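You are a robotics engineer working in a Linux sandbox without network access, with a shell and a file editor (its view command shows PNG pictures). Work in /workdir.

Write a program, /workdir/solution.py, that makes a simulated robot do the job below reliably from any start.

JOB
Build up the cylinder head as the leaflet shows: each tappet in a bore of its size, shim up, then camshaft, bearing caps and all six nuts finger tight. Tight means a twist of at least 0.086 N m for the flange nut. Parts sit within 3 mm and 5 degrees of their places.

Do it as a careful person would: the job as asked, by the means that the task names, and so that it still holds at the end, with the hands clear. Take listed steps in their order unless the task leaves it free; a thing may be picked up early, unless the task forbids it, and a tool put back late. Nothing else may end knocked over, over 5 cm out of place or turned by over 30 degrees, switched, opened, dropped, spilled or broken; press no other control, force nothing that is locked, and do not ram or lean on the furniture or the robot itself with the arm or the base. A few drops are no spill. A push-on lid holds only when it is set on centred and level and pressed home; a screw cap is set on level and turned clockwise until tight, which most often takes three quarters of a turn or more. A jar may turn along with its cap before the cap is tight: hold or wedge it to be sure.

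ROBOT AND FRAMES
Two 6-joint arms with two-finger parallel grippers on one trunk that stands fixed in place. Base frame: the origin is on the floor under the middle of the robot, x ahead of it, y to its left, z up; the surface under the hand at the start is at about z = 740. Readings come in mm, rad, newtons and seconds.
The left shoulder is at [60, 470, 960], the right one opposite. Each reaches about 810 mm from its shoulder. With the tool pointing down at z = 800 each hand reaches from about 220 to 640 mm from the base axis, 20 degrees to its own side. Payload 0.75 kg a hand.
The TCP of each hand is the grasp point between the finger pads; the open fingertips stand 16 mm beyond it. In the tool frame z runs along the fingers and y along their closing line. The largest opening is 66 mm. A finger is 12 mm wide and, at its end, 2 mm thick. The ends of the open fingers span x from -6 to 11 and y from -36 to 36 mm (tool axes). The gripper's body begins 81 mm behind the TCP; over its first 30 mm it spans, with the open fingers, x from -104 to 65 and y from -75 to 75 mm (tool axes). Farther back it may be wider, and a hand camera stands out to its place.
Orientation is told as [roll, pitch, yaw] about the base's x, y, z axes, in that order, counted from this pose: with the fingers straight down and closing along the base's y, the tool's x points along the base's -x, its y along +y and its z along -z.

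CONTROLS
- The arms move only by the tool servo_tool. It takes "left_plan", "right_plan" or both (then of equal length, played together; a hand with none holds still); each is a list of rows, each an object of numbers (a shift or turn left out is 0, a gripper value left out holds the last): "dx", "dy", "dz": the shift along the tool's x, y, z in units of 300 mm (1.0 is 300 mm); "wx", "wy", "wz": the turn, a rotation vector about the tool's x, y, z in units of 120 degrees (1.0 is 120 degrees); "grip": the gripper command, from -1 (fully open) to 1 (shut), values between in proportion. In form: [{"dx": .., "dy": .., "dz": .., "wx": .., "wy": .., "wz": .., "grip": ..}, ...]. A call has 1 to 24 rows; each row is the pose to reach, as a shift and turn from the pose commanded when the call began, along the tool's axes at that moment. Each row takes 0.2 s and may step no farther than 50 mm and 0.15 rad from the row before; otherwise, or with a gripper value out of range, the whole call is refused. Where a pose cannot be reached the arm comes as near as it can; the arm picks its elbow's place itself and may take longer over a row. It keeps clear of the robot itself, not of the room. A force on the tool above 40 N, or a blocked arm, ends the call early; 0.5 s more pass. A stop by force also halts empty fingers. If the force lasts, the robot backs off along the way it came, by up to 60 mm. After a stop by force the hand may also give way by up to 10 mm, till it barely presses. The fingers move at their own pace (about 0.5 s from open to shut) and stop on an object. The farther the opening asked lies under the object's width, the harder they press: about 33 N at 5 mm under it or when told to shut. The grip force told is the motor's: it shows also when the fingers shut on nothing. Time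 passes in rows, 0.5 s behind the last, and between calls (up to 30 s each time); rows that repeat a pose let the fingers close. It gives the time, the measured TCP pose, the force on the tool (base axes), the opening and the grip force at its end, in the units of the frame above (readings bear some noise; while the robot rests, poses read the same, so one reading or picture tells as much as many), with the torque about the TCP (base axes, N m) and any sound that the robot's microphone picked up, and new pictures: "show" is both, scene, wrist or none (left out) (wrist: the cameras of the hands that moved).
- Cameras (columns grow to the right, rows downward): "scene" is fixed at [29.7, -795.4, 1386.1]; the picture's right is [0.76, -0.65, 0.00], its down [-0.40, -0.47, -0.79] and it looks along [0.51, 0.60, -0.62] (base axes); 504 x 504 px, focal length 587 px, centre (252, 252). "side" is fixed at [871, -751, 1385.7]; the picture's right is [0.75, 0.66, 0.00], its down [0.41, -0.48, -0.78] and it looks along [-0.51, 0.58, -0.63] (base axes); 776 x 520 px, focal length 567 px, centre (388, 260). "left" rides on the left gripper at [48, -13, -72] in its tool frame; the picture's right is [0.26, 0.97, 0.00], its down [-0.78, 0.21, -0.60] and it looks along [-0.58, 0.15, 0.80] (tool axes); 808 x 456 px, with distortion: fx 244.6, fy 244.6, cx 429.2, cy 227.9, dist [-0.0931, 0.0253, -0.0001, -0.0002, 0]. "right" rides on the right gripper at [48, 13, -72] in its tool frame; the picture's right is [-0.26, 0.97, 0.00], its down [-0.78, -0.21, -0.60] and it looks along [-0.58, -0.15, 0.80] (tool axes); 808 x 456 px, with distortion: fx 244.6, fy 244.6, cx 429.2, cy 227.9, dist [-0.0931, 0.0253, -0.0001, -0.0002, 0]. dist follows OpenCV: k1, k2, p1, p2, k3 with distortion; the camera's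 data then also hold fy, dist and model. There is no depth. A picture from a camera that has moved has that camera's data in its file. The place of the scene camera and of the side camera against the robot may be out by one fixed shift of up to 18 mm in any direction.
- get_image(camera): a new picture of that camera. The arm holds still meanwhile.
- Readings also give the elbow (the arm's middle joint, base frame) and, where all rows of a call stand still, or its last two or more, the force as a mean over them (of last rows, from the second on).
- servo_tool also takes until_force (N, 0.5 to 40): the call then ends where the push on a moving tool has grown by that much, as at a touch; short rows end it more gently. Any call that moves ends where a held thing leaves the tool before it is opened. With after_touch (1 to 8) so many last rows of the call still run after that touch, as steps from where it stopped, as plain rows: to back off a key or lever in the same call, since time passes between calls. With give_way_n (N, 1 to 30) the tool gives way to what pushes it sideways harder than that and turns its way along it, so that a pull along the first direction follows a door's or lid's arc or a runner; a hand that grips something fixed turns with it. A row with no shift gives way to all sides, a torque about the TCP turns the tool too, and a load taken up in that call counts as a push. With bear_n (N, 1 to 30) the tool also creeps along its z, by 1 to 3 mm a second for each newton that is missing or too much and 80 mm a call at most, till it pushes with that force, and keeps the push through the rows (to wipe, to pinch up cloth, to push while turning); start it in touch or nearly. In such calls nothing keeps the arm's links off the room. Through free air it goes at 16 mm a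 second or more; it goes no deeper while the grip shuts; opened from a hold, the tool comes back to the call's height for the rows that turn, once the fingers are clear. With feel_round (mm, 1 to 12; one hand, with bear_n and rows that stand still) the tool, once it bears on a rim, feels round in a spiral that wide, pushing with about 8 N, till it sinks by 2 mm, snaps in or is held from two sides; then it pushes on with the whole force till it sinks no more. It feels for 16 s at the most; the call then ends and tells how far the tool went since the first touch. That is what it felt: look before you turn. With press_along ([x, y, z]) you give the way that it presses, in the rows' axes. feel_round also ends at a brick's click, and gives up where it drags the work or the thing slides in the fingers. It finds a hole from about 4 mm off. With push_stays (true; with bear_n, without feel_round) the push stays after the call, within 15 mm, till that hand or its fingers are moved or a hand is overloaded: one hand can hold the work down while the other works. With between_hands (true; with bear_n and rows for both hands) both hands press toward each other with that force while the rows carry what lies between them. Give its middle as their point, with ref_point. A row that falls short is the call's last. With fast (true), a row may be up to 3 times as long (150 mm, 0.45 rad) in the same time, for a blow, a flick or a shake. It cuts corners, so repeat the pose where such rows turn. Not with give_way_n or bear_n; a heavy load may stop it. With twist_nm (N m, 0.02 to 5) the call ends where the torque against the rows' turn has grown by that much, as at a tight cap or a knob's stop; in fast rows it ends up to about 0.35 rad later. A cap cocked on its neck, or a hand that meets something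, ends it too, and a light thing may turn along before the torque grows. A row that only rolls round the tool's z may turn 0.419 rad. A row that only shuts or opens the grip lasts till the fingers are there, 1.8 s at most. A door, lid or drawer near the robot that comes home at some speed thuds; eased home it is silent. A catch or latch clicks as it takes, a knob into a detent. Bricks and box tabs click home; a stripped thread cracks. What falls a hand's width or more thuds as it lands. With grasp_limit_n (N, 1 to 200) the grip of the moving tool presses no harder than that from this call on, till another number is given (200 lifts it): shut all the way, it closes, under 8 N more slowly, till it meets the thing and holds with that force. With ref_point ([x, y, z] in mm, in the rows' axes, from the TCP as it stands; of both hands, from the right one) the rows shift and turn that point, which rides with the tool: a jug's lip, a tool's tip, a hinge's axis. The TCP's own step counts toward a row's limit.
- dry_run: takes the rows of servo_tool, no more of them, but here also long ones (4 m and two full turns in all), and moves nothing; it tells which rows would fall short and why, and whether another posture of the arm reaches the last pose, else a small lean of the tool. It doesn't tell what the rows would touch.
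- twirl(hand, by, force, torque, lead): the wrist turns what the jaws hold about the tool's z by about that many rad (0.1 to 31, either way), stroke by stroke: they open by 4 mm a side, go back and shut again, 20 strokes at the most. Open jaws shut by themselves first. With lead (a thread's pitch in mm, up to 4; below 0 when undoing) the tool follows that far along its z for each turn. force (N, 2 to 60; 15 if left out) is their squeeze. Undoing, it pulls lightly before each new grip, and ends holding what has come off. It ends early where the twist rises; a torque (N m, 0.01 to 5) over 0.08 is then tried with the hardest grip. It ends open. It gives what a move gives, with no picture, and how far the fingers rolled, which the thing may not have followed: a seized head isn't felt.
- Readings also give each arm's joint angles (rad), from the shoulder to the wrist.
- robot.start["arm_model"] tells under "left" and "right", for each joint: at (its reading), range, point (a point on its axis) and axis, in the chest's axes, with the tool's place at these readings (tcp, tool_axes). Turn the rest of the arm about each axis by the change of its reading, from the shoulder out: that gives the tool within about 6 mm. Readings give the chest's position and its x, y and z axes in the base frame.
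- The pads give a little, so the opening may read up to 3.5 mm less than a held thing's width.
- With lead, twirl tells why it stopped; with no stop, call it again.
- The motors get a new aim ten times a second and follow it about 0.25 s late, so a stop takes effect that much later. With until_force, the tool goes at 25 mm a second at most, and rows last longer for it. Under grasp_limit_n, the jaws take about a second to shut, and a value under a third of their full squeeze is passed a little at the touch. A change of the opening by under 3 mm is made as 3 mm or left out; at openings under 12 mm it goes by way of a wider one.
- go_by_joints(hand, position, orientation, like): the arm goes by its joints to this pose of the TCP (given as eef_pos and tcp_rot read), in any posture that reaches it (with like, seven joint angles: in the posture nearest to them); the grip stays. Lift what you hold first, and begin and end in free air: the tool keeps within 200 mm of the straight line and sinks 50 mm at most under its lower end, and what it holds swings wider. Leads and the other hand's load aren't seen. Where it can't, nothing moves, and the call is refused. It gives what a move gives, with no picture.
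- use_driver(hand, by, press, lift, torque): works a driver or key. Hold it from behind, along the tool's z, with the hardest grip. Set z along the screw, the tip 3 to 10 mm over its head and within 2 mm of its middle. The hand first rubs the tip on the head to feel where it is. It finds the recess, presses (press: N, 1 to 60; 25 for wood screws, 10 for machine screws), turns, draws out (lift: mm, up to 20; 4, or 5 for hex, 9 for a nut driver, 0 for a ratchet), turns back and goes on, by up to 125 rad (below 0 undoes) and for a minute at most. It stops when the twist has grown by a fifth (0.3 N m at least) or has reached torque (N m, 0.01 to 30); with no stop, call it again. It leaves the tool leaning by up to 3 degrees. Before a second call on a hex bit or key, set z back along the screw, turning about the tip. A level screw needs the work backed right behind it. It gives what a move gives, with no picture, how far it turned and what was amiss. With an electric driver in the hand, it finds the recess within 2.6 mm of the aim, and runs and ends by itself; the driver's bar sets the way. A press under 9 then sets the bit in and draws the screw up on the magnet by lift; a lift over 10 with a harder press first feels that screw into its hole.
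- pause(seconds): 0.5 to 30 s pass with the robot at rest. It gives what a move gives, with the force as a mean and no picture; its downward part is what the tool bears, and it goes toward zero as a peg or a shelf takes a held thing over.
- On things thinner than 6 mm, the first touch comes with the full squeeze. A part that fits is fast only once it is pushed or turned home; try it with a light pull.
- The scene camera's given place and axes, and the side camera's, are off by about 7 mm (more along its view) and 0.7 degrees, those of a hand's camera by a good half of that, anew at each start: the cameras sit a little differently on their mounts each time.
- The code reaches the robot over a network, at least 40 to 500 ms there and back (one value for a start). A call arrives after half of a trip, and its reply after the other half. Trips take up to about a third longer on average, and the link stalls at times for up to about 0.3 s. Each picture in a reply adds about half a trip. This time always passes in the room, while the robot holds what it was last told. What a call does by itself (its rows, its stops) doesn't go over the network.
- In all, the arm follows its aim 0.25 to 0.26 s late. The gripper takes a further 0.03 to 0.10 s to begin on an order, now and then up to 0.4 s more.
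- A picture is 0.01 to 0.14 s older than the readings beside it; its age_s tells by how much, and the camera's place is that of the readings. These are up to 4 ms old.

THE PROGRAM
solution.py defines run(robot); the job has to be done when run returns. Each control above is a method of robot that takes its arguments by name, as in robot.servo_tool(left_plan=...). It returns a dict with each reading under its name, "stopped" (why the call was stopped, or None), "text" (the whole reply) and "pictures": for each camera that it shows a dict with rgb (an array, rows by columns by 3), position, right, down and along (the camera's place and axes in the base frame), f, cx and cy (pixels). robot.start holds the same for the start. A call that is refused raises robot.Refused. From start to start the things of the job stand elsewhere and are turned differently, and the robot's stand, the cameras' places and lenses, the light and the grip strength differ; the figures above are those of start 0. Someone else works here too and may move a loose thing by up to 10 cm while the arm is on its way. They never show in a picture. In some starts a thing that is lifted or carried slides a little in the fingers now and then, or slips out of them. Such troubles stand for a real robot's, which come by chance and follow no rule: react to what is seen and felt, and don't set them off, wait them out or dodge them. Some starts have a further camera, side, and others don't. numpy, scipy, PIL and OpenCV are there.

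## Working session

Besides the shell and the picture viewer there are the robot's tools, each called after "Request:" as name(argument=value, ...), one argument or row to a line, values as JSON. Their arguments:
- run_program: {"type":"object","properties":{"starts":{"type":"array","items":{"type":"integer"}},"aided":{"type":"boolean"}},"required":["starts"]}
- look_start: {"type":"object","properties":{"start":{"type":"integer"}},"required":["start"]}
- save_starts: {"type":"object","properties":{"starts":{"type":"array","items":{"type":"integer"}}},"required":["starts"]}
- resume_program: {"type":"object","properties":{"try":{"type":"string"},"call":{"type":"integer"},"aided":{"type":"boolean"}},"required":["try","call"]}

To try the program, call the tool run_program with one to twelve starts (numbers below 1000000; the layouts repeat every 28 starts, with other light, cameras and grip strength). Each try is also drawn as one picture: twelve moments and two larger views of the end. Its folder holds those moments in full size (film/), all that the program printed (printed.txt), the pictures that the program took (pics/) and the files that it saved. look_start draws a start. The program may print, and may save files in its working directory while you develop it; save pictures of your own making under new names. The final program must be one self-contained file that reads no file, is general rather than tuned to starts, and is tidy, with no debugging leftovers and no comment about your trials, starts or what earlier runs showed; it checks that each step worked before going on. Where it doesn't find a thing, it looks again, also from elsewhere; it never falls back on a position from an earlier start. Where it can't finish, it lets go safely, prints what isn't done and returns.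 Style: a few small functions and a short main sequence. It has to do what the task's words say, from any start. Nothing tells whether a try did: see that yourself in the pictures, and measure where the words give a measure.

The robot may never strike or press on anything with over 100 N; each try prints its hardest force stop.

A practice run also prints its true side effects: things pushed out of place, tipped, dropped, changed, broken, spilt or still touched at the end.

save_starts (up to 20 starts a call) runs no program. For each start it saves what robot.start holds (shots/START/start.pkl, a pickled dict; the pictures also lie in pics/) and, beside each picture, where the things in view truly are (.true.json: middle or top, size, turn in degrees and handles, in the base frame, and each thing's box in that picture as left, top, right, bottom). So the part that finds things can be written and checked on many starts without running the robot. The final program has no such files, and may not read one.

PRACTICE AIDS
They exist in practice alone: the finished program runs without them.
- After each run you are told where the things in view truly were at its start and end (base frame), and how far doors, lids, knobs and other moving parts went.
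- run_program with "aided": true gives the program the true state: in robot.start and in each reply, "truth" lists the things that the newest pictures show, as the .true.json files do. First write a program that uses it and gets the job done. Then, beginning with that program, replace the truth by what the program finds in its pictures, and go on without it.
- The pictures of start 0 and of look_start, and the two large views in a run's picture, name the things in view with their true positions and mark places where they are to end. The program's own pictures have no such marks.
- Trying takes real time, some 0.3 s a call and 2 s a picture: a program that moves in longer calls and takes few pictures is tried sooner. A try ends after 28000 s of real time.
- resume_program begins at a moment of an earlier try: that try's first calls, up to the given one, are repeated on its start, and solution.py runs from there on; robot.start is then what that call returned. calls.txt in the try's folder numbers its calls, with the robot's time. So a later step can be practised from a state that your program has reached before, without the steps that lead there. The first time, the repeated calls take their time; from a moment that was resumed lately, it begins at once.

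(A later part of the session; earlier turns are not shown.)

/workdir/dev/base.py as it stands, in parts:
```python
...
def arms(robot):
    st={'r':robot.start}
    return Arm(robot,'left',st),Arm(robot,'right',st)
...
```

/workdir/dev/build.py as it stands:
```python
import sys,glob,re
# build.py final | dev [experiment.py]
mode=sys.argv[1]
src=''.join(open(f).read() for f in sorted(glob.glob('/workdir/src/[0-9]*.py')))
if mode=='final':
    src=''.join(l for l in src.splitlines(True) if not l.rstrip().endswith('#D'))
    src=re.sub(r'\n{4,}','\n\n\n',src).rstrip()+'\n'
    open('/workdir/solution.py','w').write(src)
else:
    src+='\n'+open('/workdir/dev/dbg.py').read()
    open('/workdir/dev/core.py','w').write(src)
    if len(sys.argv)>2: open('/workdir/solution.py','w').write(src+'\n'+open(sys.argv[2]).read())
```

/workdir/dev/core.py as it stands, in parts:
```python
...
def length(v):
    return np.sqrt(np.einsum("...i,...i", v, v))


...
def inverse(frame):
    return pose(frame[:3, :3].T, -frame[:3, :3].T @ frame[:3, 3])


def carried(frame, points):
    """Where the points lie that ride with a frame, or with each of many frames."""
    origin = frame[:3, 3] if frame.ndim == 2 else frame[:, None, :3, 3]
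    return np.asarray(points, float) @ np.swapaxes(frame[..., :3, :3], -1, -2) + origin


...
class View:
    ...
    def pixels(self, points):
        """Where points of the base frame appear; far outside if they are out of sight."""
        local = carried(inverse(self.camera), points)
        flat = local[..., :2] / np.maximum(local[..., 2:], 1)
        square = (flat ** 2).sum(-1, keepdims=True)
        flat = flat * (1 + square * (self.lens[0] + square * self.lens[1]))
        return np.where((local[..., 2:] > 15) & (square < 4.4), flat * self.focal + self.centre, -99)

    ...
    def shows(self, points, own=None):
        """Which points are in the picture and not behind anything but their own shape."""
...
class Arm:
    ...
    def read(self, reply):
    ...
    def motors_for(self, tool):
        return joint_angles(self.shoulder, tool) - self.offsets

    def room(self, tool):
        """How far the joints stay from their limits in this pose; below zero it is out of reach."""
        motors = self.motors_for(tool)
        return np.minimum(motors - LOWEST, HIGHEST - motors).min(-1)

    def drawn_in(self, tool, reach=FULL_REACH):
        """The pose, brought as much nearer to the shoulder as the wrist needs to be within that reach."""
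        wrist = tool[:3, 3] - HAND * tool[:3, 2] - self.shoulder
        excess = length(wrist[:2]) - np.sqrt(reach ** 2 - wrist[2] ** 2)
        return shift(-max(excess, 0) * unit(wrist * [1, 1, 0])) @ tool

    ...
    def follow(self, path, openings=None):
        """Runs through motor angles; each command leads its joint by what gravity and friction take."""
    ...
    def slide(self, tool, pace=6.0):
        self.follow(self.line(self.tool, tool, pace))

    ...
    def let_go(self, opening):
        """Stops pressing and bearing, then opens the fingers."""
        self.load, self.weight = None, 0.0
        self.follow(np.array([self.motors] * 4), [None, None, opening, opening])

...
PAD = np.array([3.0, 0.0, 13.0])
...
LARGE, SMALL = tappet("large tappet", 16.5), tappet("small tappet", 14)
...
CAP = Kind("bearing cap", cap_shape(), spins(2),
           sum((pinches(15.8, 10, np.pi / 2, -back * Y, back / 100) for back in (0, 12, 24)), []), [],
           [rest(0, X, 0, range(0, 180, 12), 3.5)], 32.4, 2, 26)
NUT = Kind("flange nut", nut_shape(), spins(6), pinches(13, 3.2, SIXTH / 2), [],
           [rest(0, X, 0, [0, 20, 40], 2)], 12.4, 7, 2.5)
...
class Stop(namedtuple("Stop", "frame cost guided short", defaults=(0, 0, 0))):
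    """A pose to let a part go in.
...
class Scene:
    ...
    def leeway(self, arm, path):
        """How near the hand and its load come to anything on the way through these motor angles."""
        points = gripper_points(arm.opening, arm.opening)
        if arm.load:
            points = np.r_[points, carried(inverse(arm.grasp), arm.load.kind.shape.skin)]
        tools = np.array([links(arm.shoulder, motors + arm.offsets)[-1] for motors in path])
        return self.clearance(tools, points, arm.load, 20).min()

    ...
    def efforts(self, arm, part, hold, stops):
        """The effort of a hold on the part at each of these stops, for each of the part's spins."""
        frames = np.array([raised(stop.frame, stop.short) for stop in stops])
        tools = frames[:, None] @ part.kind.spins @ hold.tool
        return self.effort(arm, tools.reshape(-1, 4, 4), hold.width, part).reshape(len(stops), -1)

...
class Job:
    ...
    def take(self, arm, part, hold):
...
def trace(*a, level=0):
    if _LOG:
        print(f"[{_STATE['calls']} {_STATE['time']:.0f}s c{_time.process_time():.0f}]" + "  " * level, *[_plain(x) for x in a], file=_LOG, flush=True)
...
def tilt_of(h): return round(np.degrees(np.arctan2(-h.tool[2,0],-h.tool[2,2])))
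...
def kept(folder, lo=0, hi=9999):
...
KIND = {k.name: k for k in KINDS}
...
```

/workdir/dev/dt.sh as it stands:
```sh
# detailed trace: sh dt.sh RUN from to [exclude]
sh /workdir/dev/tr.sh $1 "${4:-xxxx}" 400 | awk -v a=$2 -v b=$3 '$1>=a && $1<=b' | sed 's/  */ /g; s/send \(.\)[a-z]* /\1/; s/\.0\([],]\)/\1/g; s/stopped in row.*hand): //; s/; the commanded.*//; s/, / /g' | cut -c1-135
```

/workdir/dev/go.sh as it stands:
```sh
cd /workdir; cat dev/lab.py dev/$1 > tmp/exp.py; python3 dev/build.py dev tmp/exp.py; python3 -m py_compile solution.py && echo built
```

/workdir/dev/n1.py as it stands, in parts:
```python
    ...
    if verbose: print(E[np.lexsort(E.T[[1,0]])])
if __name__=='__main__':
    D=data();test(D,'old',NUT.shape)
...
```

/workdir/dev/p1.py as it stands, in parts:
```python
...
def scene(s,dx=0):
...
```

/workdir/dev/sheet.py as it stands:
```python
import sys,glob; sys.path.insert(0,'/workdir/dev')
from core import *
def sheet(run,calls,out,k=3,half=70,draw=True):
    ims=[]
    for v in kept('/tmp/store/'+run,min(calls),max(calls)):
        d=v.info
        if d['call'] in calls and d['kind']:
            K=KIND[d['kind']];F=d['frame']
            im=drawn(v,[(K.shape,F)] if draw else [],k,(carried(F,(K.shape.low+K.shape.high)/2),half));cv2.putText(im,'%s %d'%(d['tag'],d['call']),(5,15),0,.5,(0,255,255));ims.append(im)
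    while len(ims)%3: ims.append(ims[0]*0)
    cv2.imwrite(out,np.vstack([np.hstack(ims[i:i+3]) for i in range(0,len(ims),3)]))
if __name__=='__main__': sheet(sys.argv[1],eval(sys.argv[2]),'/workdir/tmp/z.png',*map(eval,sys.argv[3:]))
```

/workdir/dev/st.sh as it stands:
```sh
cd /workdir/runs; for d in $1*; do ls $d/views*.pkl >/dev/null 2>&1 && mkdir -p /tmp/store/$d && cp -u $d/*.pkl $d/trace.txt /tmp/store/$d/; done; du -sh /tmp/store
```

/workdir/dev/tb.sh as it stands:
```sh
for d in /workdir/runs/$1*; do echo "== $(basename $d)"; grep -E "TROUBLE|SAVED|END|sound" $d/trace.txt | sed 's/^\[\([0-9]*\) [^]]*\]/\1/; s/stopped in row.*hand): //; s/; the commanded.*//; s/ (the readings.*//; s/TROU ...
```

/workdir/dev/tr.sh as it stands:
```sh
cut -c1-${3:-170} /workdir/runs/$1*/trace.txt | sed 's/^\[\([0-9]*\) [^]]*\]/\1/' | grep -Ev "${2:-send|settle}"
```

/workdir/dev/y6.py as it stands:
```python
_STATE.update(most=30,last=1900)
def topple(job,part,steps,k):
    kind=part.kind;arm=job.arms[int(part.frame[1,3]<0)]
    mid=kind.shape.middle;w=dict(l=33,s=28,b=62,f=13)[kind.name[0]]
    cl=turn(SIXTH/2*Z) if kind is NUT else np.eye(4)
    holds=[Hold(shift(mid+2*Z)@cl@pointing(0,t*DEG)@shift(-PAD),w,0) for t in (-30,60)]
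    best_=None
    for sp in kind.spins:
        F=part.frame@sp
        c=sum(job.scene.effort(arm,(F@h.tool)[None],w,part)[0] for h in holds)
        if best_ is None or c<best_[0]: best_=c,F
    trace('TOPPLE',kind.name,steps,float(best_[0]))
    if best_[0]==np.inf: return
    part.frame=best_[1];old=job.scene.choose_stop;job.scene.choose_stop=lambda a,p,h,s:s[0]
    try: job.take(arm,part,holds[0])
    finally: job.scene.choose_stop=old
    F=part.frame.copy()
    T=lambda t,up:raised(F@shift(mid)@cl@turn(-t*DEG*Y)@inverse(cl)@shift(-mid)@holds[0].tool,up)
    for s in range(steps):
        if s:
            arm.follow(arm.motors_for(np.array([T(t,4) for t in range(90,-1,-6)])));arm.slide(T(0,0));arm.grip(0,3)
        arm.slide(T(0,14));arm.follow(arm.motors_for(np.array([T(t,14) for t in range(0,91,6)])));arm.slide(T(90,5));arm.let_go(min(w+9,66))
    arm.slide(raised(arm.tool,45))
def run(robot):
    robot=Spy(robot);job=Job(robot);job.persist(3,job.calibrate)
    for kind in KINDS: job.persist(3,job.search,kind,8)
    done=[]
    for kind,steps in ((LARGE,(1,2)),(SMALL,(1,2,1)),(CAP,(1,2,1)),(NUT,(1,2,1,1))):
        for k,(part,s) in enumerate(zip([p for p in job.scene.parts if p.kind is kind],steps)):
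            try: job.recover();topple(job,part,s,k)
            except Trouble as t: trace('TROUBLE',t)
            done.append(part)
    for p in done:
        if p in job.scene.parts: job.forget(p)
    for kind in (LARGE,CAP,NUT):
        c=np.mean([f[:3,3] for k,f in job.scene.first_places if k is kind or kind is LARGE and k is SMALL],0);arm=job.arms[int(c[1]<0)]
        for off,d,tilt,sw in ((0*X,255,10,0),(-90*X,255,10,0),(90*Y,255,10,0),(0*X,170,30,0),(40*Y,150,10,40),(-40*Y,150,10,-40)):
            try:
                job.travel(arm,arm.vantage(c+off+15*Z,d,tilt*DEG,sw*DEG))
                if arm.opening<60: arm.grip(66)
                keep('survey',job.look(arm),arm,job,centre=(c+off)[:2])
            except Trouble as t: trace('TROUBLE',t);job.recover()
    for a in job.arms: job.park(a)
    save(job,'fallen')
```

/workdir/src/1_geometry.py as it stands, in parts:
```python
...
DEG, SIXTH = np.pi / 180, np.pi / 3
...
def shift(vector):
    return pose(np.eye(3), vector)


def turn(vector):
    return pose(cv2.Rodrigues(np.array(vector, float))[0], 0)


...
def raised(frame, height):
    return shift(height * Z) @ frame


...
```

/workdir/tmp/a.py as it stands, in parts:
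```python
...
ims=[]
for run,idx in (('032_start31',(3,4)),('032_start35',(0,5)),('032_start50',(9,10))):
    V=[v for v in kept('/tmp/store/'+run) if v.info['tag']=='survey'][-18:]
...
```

View /workdir/tmp/z.png

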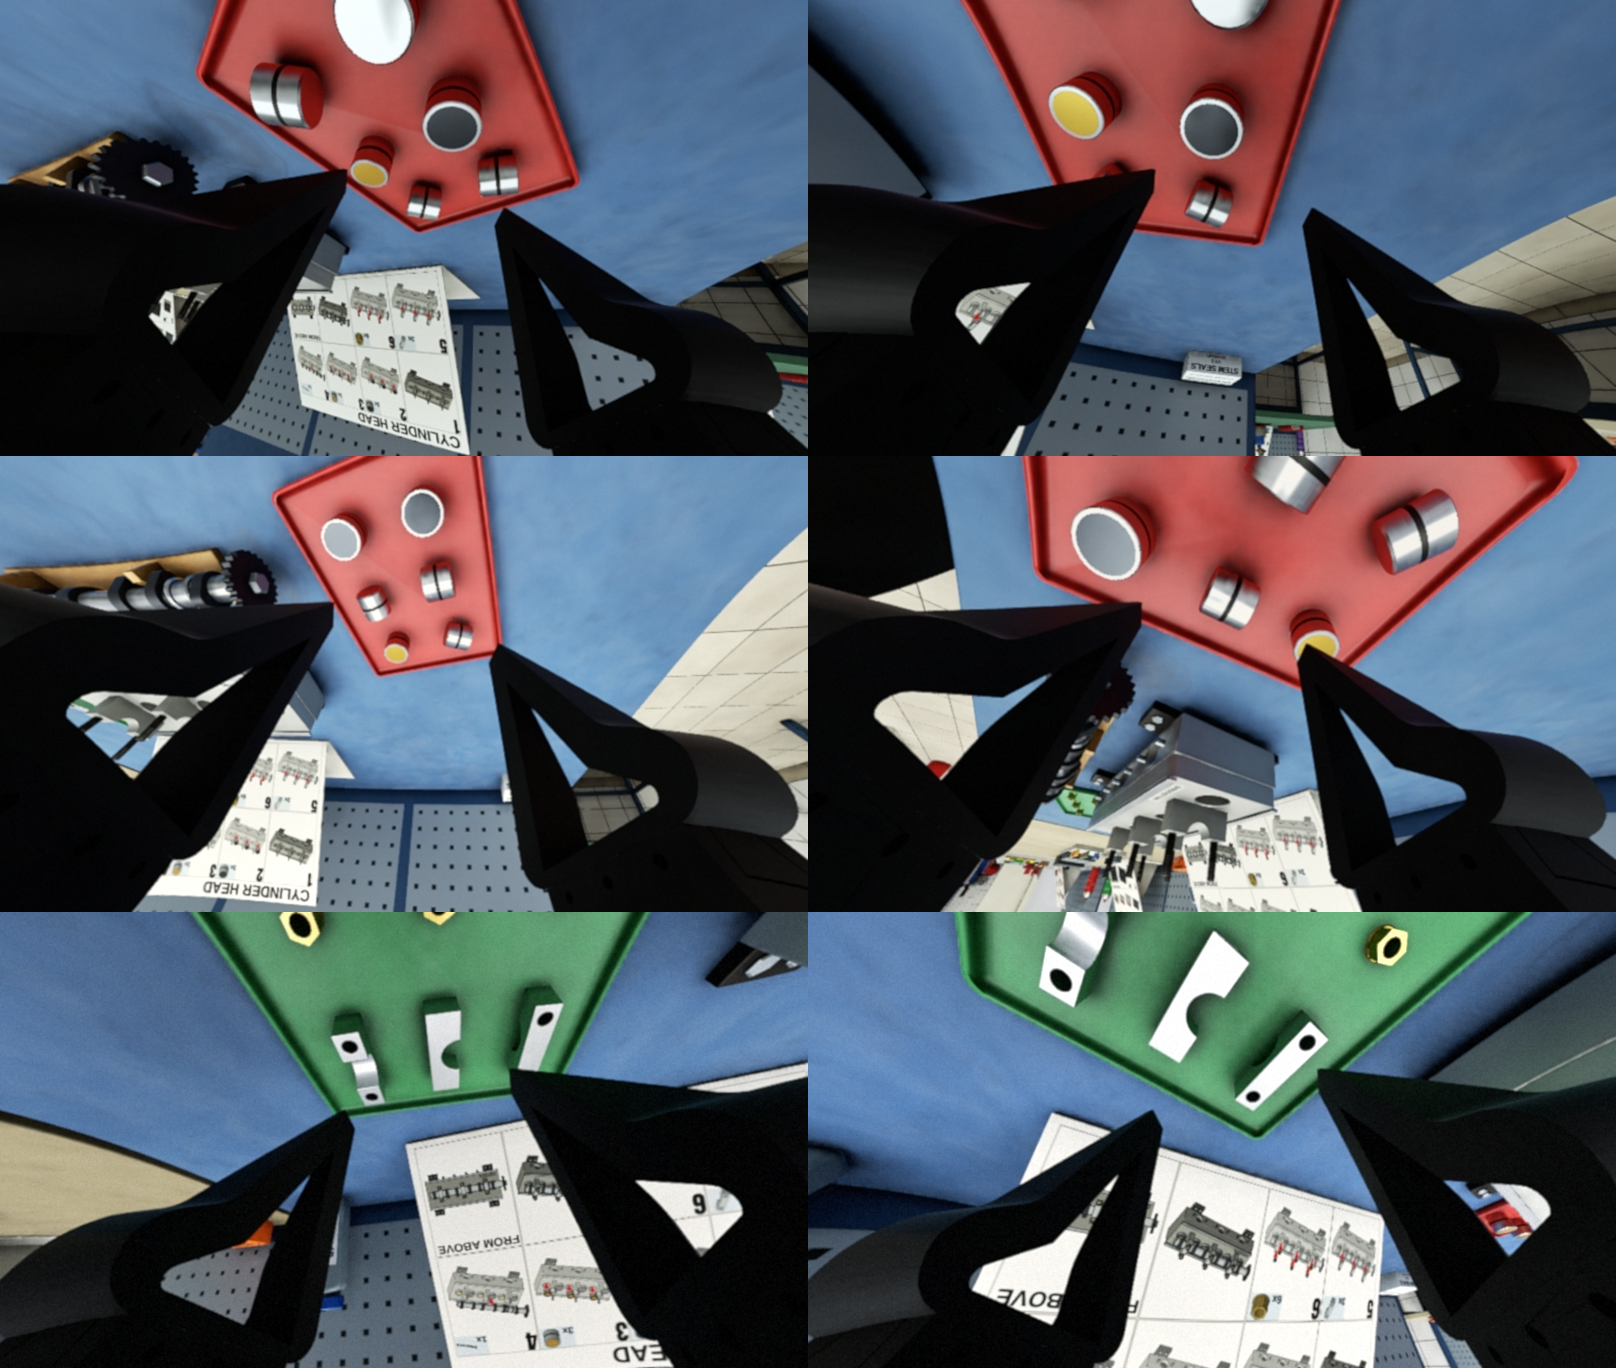

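```bash
cd /workdir && python3 - <<'E'
s=open('dev/y6.py').read()
a=s.index('def topple');b=s.index('def run')
s=s[:a]+'''def topple(job,part,steps,k):
    kind=part.kind;arm=job.arms[int(part.frame[1,3]<0)]
    holds=sorted(kind.holds,key=lambda h:abs(tilt_of(h)-50)+h.cost)
    hold=next(h for h in holds if job.scene.efforts(arm,part,h,[Stop(part.frame)]).min()<1.5)
    job.take(arm,part,hold);arm.slide(raised(arm.tool,25+12*steps))
    about=lambda T,t:T@shift(PAD)@turn(t*DEG*Y)@shift(-PAD);T=arm.tool;path=[]
    for t in range(0,{1:75,2:120}[steps],5):
        if arm.room(about(T,t))<0 or job.scene.leeway(arm,[arm.motors_for(about(T,t))])<5: break
        path.append(about(T,t))
    trace('TOPPLE',kind.name,tilt_of(hold),t)
    if path: arm.follow(arm.motors_for(np.array(path)))
    arm.let_go(60);arm.slide(arm.drawn_in(raised(arm.tool,45)))
'''+s[b:]
s=s.replace("((LARGE,(1,2)),(SMALL,(1,2,1)),(CAP,(1,2,1)),(NUT,(1,2,1,1)))","((LARGE,(1,)),(SMALL,(1,2)),(CAP,(1,2,1)),(NUT,(1,2,2,2,2)))")
open('dev/y7.py','w').write(s)
E
sh dev/go.sh y7.py
```

```text
built
```

Request:
run_program(
  starts=[30,37,45],
  aided=true,
)

```text
start 30: the program ran to its end; ended at 562 s after 279 calls; force stops 0; side effects: none; picture: runs/033_start30/film.png
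truly, at the start (base frame, mm): large tappet middle [382.0, 295.0, 757.0], turned -102.0 degrees; small tappet middle [368.0, 226.0, 757.0], turned -102.0 degrees; large tappet middle [307.0, 239.0, 757.0], turned -102.0 degrees; small tappet middle [443.0, 282.0, 757.0], turned -102.0 degrees; large tappet middle [321.0, 308.0, 757.0], turned -102.0 degrees; small tappet middle [428.0, 214.0, 757.0], turned -102.0 degrees; camshaft middle [293.0, -45.0, 780.0], turned -93.0 degrees; bearing cap middle [532.0, -298.0, 754.0], turned -94.0 degrees; bearing cap middle [528.0, -356.0, 754.0], turned -94.0 degrees; bearing cap middle [524.0, -414.0, 754.0], turned -94.0 degrees; flange nut middle [453.0, -293.0, 750.0], turned -94.0 degrees; flange nut middle [407.0, -290.0, 750.0], turned -94.0 degrees; flange nut middle [449.0, -351.0, 750.0], turned -94.0 degrees; flange nut middle [403.0, -347.0, 750.0], turned -94.0 degrees; flange nut middle [445.0, -408.0, 750.0], turned -94.0 degrees; flange nut middle [399.0, -405.0, 750.0], turned -94.0 degrees
truly, at the end (base frame, mm): large tappet middle [382.0, 295.0, 757.0], turned -102.0 degrees; small tappet middle [371.0, 233.0, 758.0], turned -36.0 degrees; large tappet middle [303.0, 230.0, 761.0], turned -26.0 degrees; small tappet middle [447.0, 288.0, 758.0], turned -21.0 degrees; large tappet middle [321.0, 308.0, 757.0], turned -102.0 degrees; small tappet middle [402.0, 261.0, 757.0], turned -100.0 degrees; camshaft middle [293.0, -45.0, 780.0], turned -93.0 degrees; bearing cap middle [575.0, -305.0, 759.0], turned -94.0 degrees; bearing cap middle [567.0, -365.0, 759.0], turned -95.0 degrees; bearing cap middle [524.0, -413.0, 754.0], turned -94.0 degrees; flange nut middle [458.0, -303.0, 751.0], turned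 -95.0 degrees; flange nut middle [408.0, -293.0, 751.0], turned -99.0 degrees; flange nut middle [456.0, -353.0, 751.0], turned -96.0 degrees; flange nut middle [404.0, -347.0, 750.0], turned -94.0 degrees; flange nut middle [443.0, -404.0, 751.0], turned -161.0 degrees; flange nut middle [406.0, -402.0, 751.0], turned 130.0 degrees

start 37: the program ran to its end; ended at 509 s after 276 calls; force stops 0; side effects: none; picture: runs/033_start37/film.png
truly, at the start (base frame, mm): large tappet middle [499.0, 229.0, 757.0], turned -121.0 degrees; small tappet middle [463.0, 169.0, 757.0], turned -121.0 degrees; large tappet middle [409.0, 201.0, 757.0], turned -121.0 degrees; small tappet middle [552.0, 197.0, 757.0], turned -121.0 degrees; large tappet middle [446.0, 261.0, 757.0], turned -121.0 degrees; small tappet middle [516.0, 137.0, 757.0], turned -121.0 degrees; camshaft middle [274.0, -62.0, 780.0], turned -93.0 degrees; bearing cap middle [444.0, -397.0, 754.0], turned -103.0 degrees; bearing cap middle [431.0, -453.0, 754.0], turned -103.0 degrees; bearing cap middle [418.0, -510.0, 754.0], turned -103.0 degrees; flange nut middle [367.0, -379.0, 750.0], turned -103.0 degrees; flange nut middle [322.0, -369.0, 750.0], turned -103.0 degrees; flange nut middle [354.0, -436.0, 750.0], turned -103.0 degrees; flange nut middle [309.0, -425.0, 750.0], turned -103.0 degrees; flange nut middle [341.0, -492.0, 750.0], turned -103.0 degrees; flange nut middle [296.0, -482.0, 750.0], turned -103.0 degrees
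truly, at the end (base frame, mm): large tappet middle [502.0, 224.0, 761.0], turned -171.0 degrees; small tappet middle [486.0, 121.0, 758.0], turned 109.0 degrees; large tappet middle [457.0, 197.0, 757.0], turned -131.0 degrees; small tappet middle [552.0, 197.0, 757.0], turned -121.0 degrees; large tappet middle [446.0, 261.0, 757.0], turned -121.0 degrees; small tappet middle [518.0, 134.0, 758.0], turned -36.0 degrees; camshaft middle [274.0, -62.0, 780.0], turned -93.0 degrees; bearing cap middle [441.0, -395.0, 775.0], turned -103.0 degrees; bearing cap middle [433.0, -457.0, 754.0], turned -103.0 degrees; bearing cap middle [462.0, -521.0, 760.0], turned -102.0 degrees; flange nut middle [373.0, -384.0, 751.0], turned -167.0 degrees; flange nut middle [319.0, -355.0, 750.0], turned -121.0 degrees; flange nut middle [358.0, -429.0, 751.0], turned -27.0 degrees; flange nut middle [307.0, -410.0, 750.0], turned -114.0 degrees; flange nut middle [350.0, -507.0, 750.0], turned -85.0 degrees; flange nut middle [296.0, -482.0, 750.0], turned -103.0 degrees

start 45: the program ran to its end; ended at 436 s after 265 calls; force stops 0; side effects: none; picture: runs/033_start45/film.png
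truly, at the start (base frame, mm): large tappet middle [489.0, 373.0, 757.0], turned -105.0 degrees; small tappet middle [470.0, 305.0, 757.0], turned -105.0 degrees; large tappet middle [410.0, 322.0, 757.0], turned -105.0 degrees; small tappet middle [548.0, 356.0, 757.0], turned -105.0 degrees; large tappet middle [429.0, 389.0, 757.0], turned -105.0 degrees; small tappet middle [530.0, 289.0, 757.0], turned -105.0 degrees; camshaft middle [338.0, 2.0, 780.0], turned -101.0 degrees; bearing cap middle [478.0, -288.0, 754.0], turned -93.0 degrees; bearing cap middle [475.0, -346.0, 754.0], turned -93.0 degrees; bearing cap middle [472.0, -404.0, 754.0], turned -93.0 degrees; flange nut middle [399.0, -284.0, 750.0], turned -93.0 degrees; flange nut middle [353.0, -281.0, 750.0], turned -93.0 degrees; flange nut middle [396.0, -342.0, 750.0], turned -93.0 degrees; flange nut middle [350.0, -339.0, 750.0], turned -93.0 degrees; flange nut middle [393.0, -400.0, 750.0], turned -93.0 degrees; flange nut middle [347.0, -397.0, 750.0], turned -93.0 degrees
truly, at the end (base frame, mm): large tappet middle [488.0, 368.0, 761.0], turned -170.0 degrees; small tappet middle [475.0, 307.0, 758.0], turned -45.0 degrees; large tappet middle [410.0, 322.0, 757.0], turned -105.0 degrees; small tappet middle [544.0, 377.0, 758.0], turned -174.0 degrees; large tappet middle [429.0, 389.0, 757.0], turned -105.0 degrees; small tappet middle [530.0, 289.0, 757.0], turned -105.0 degrees; camshaft middle [338.0, 2.0, 780.0], turned -101.0 degrees; bearing cap middle [471.0, -289.0, 775.0], turned -93.0 degrees; bearing cap middle [473.0, -345.0, 754.0], turned -93.0 degrees; bearing cap middle [437.0, -414.0, 754.0], turned -88.0 degrees; flange nut middle [414.0, -285.0, 751.0], turned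 -153.0 degrees; flange nut middle [353.0, -281.0, 750.0], turned -93.0 degrees; flange nut middle [402.0, -340.0, 751.0], turned -21.0 degrees; flange nut middle [350.0, -339.0, 750.0], turned -93.0 degrees; flange nut middle [393.0, -400.0, 750.0], turned -93.0 degrees; flange nut middle [347.0, -397.0, 750.0], turned -93.0 degrees
```

```bash
cd /workdir; sh dev/st.sh 033; sh dev/tb.sh 033; cat > dev/fall.py <<'E'
from core import *
RUNS=('032_start31','032_start35','032_start50','033_start30','033_start37','033_start45')
def views(run):
    V=[v for v in kept('/tmp/store/'+run) if v.info['tag']=='survey'][-18:]
    T={}
    for v in V:
        v.blinds=v.blinds[:2]
        for t in v.info['truth']:
            if t['name'] in KIND and not any(length(np.subtract(t['centre'],c))<6 for c in T): T[tuple(t['centre'])]=t
    return V,list(T.values())
if __name__=='__main__':
  ims=[]
  for run in RUNS[3:]:
    V,T=views(run)
    for t in T:
        if t['tilt']>5 and t['name']!='camshaft':
            c=np.array(t['centre']);S=[v for v in V if v.shows(c+12*np.r_[np.eye(3),-np.eye(3)]).all()]
            S.sort(key=lambda v:length(v.camera[:3,3]-c))
            for v in S[:2]:
                r=int({'f':17,'b':45}.get(t['name'][0],32)*245/carried(inverse(v.camera),c)[2])
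                im=cv2.resize(cv2.getRectSubPix(v.rgb,(2*r,2*r),tuple(v.pixels(c)))[...,::-1],(150,150),interpolation=cv2.INTER_CUBIC);cv2.putText(im,'%s %d'%(run[-2:],t['tilt']),(2,12),0,.4,(0,255,255));ims.append((t['name'],im))
  ims=[i for n,i in sorted(ims,key=lambda x:x[0])]
  while len(ims)%10: ims.append(0*ims[0])
  cv2.imwrite('/workdir/tmp/z.png',np.vstack([np.hstack(ims[i:i+10]) for i in range(0,len(ims),10)]))
E
dev/py fall.py
```

```text
805M	/tmp/store
== 033_start30
[279 SAVED fallen 279] 
== 033_start37
[276 SAVED fallen 276] 
== 033_start45
[175 flange nut is not where it was] [186 flange nut is not where it was] [203 fingers missed the flange nut] [265 SAVED fallen 265] 
```

View /workdir/tmp/z.png

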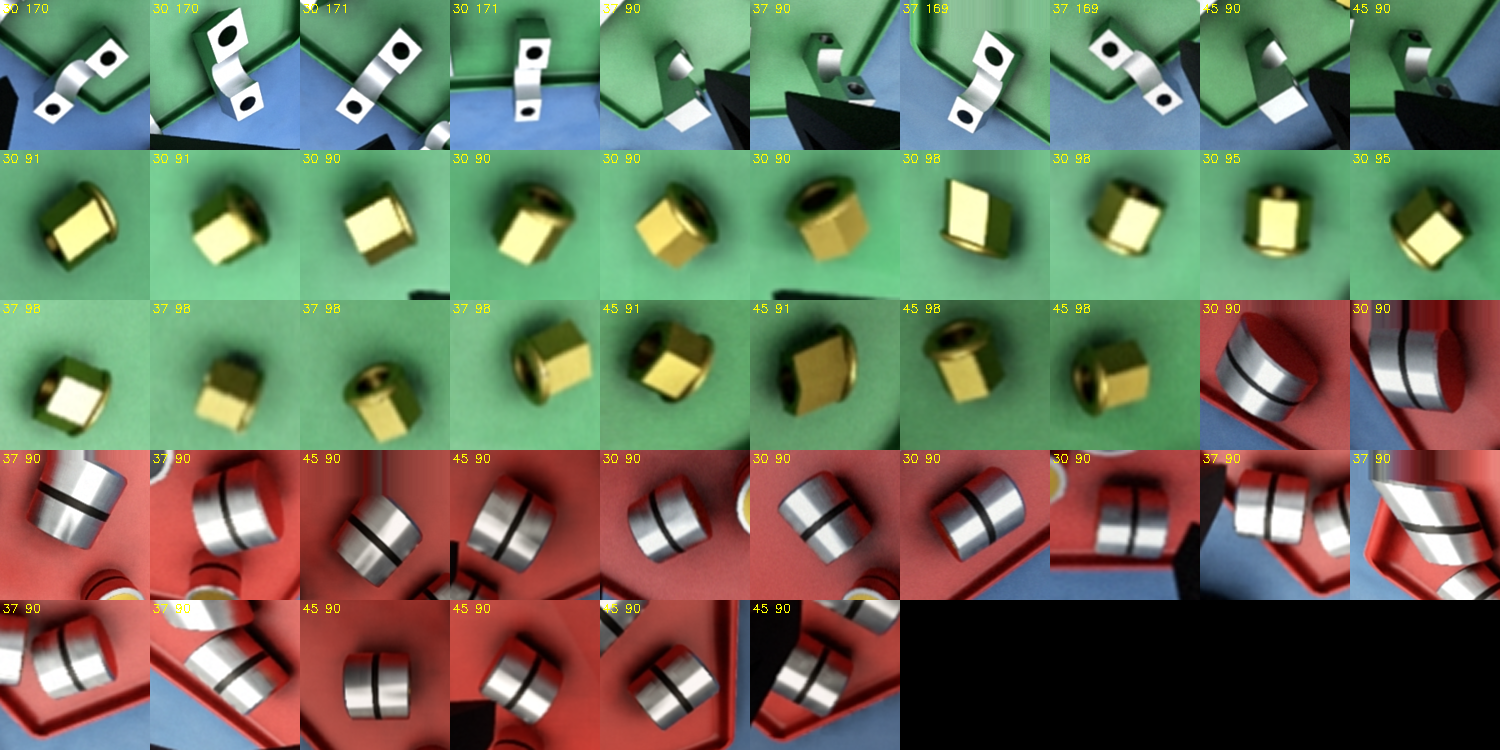

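```bash
cd /workdir && sh dev/dt.sh 033_start45 163 204 "send|cross" | cut -c1-110; dev/py sheet.py 033_start45 "range(165,204)" 3 40
```

```text
167 locate (70 0.83) [0 -0.1 -2.1 0.9 0.4 2.4]
170 locate (72 0.86) [0 -0 2.8 4.1 1.8 -0.1]
170 centre [-1.5 5.1 11]
171 centre [-1 -0.5 8.9]
172 centre [-0.3 -1.3 5.9]
173 centre [-0.1 0.3 4.2]
173 lower [-0.1 0.3 4.2] strain 1.54
174 lower [-0.2 0.2 -0.7] strain 0.0
174 centre [-0.2 0.2 -0.7]
175 locate (34 0.4) [0 -0.1 5.3 -0.9 -0.2 0.5]
175 LOST flange nut [352 -346.6 743.2] TRUE [350 -339 750] yaw -93.0 tilt 0 off [ 2. -7.5 -0.8]
175 TROUBLE the flange nut is not where it was
180 locate (72 0.86) [0 -0.1 -7.4 2.4 0.7 2.9]
183 locate (70 0.83) [-0 -0 3.8 3.3 1.7 0.3]
183 centre [-2.1 3.3 10]
184 centre [0.2 -0.6 6.9]
184 lower [0.2 -0.6 6.9] strain 0.0
185 lower [-1 -0.9 0.2] strain 0.0
185 centre [-1 -0.9 0.2]
186 locate (32 0.38) [0 -0 3.2 1.5 1.8 0.3]
186 LOST flange nut [356.1 -288.4 743.5] TRUE [353 -281 750] yaw -93.0 tilt 0 off [ 3.1 -7.4 -0.5]
186 TROUBLE the flange nut is not where it was
192 locate (76 0.9) [0 -0.1 1.5 3.5 2.1 2.1]
195 locate (70 0.83) [-0 -0.1 0.6 1.6 1.1 0.1]
195 centre [1.9 0.4 15]
196 centre [0.5 4.4 14.4]
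197 centre [1.6 4.1 14.1]
198 centre [1.4 3.7 13.9]
199 centre [1.3 2.7 14]
200 lower [1.2 2.5 13.9] strain 16.43
200 centre [1.2 2.5 13.9]
201 centre [0.9 2.7 13.7]
202 centre [-0.2 1.4 12.3]
203 locate (72 0.86) [-0 -0 -2.3 0.7 -0.1 0.1]
203 grasp error [1.5 0.7 1.6 10 -0 7.1] TRUE [393 -400 750] yaw -93.0 tilt 0 off [-2.6 3.4 -1. ]
203 TROUBLE the fingers missed the flange nut
```

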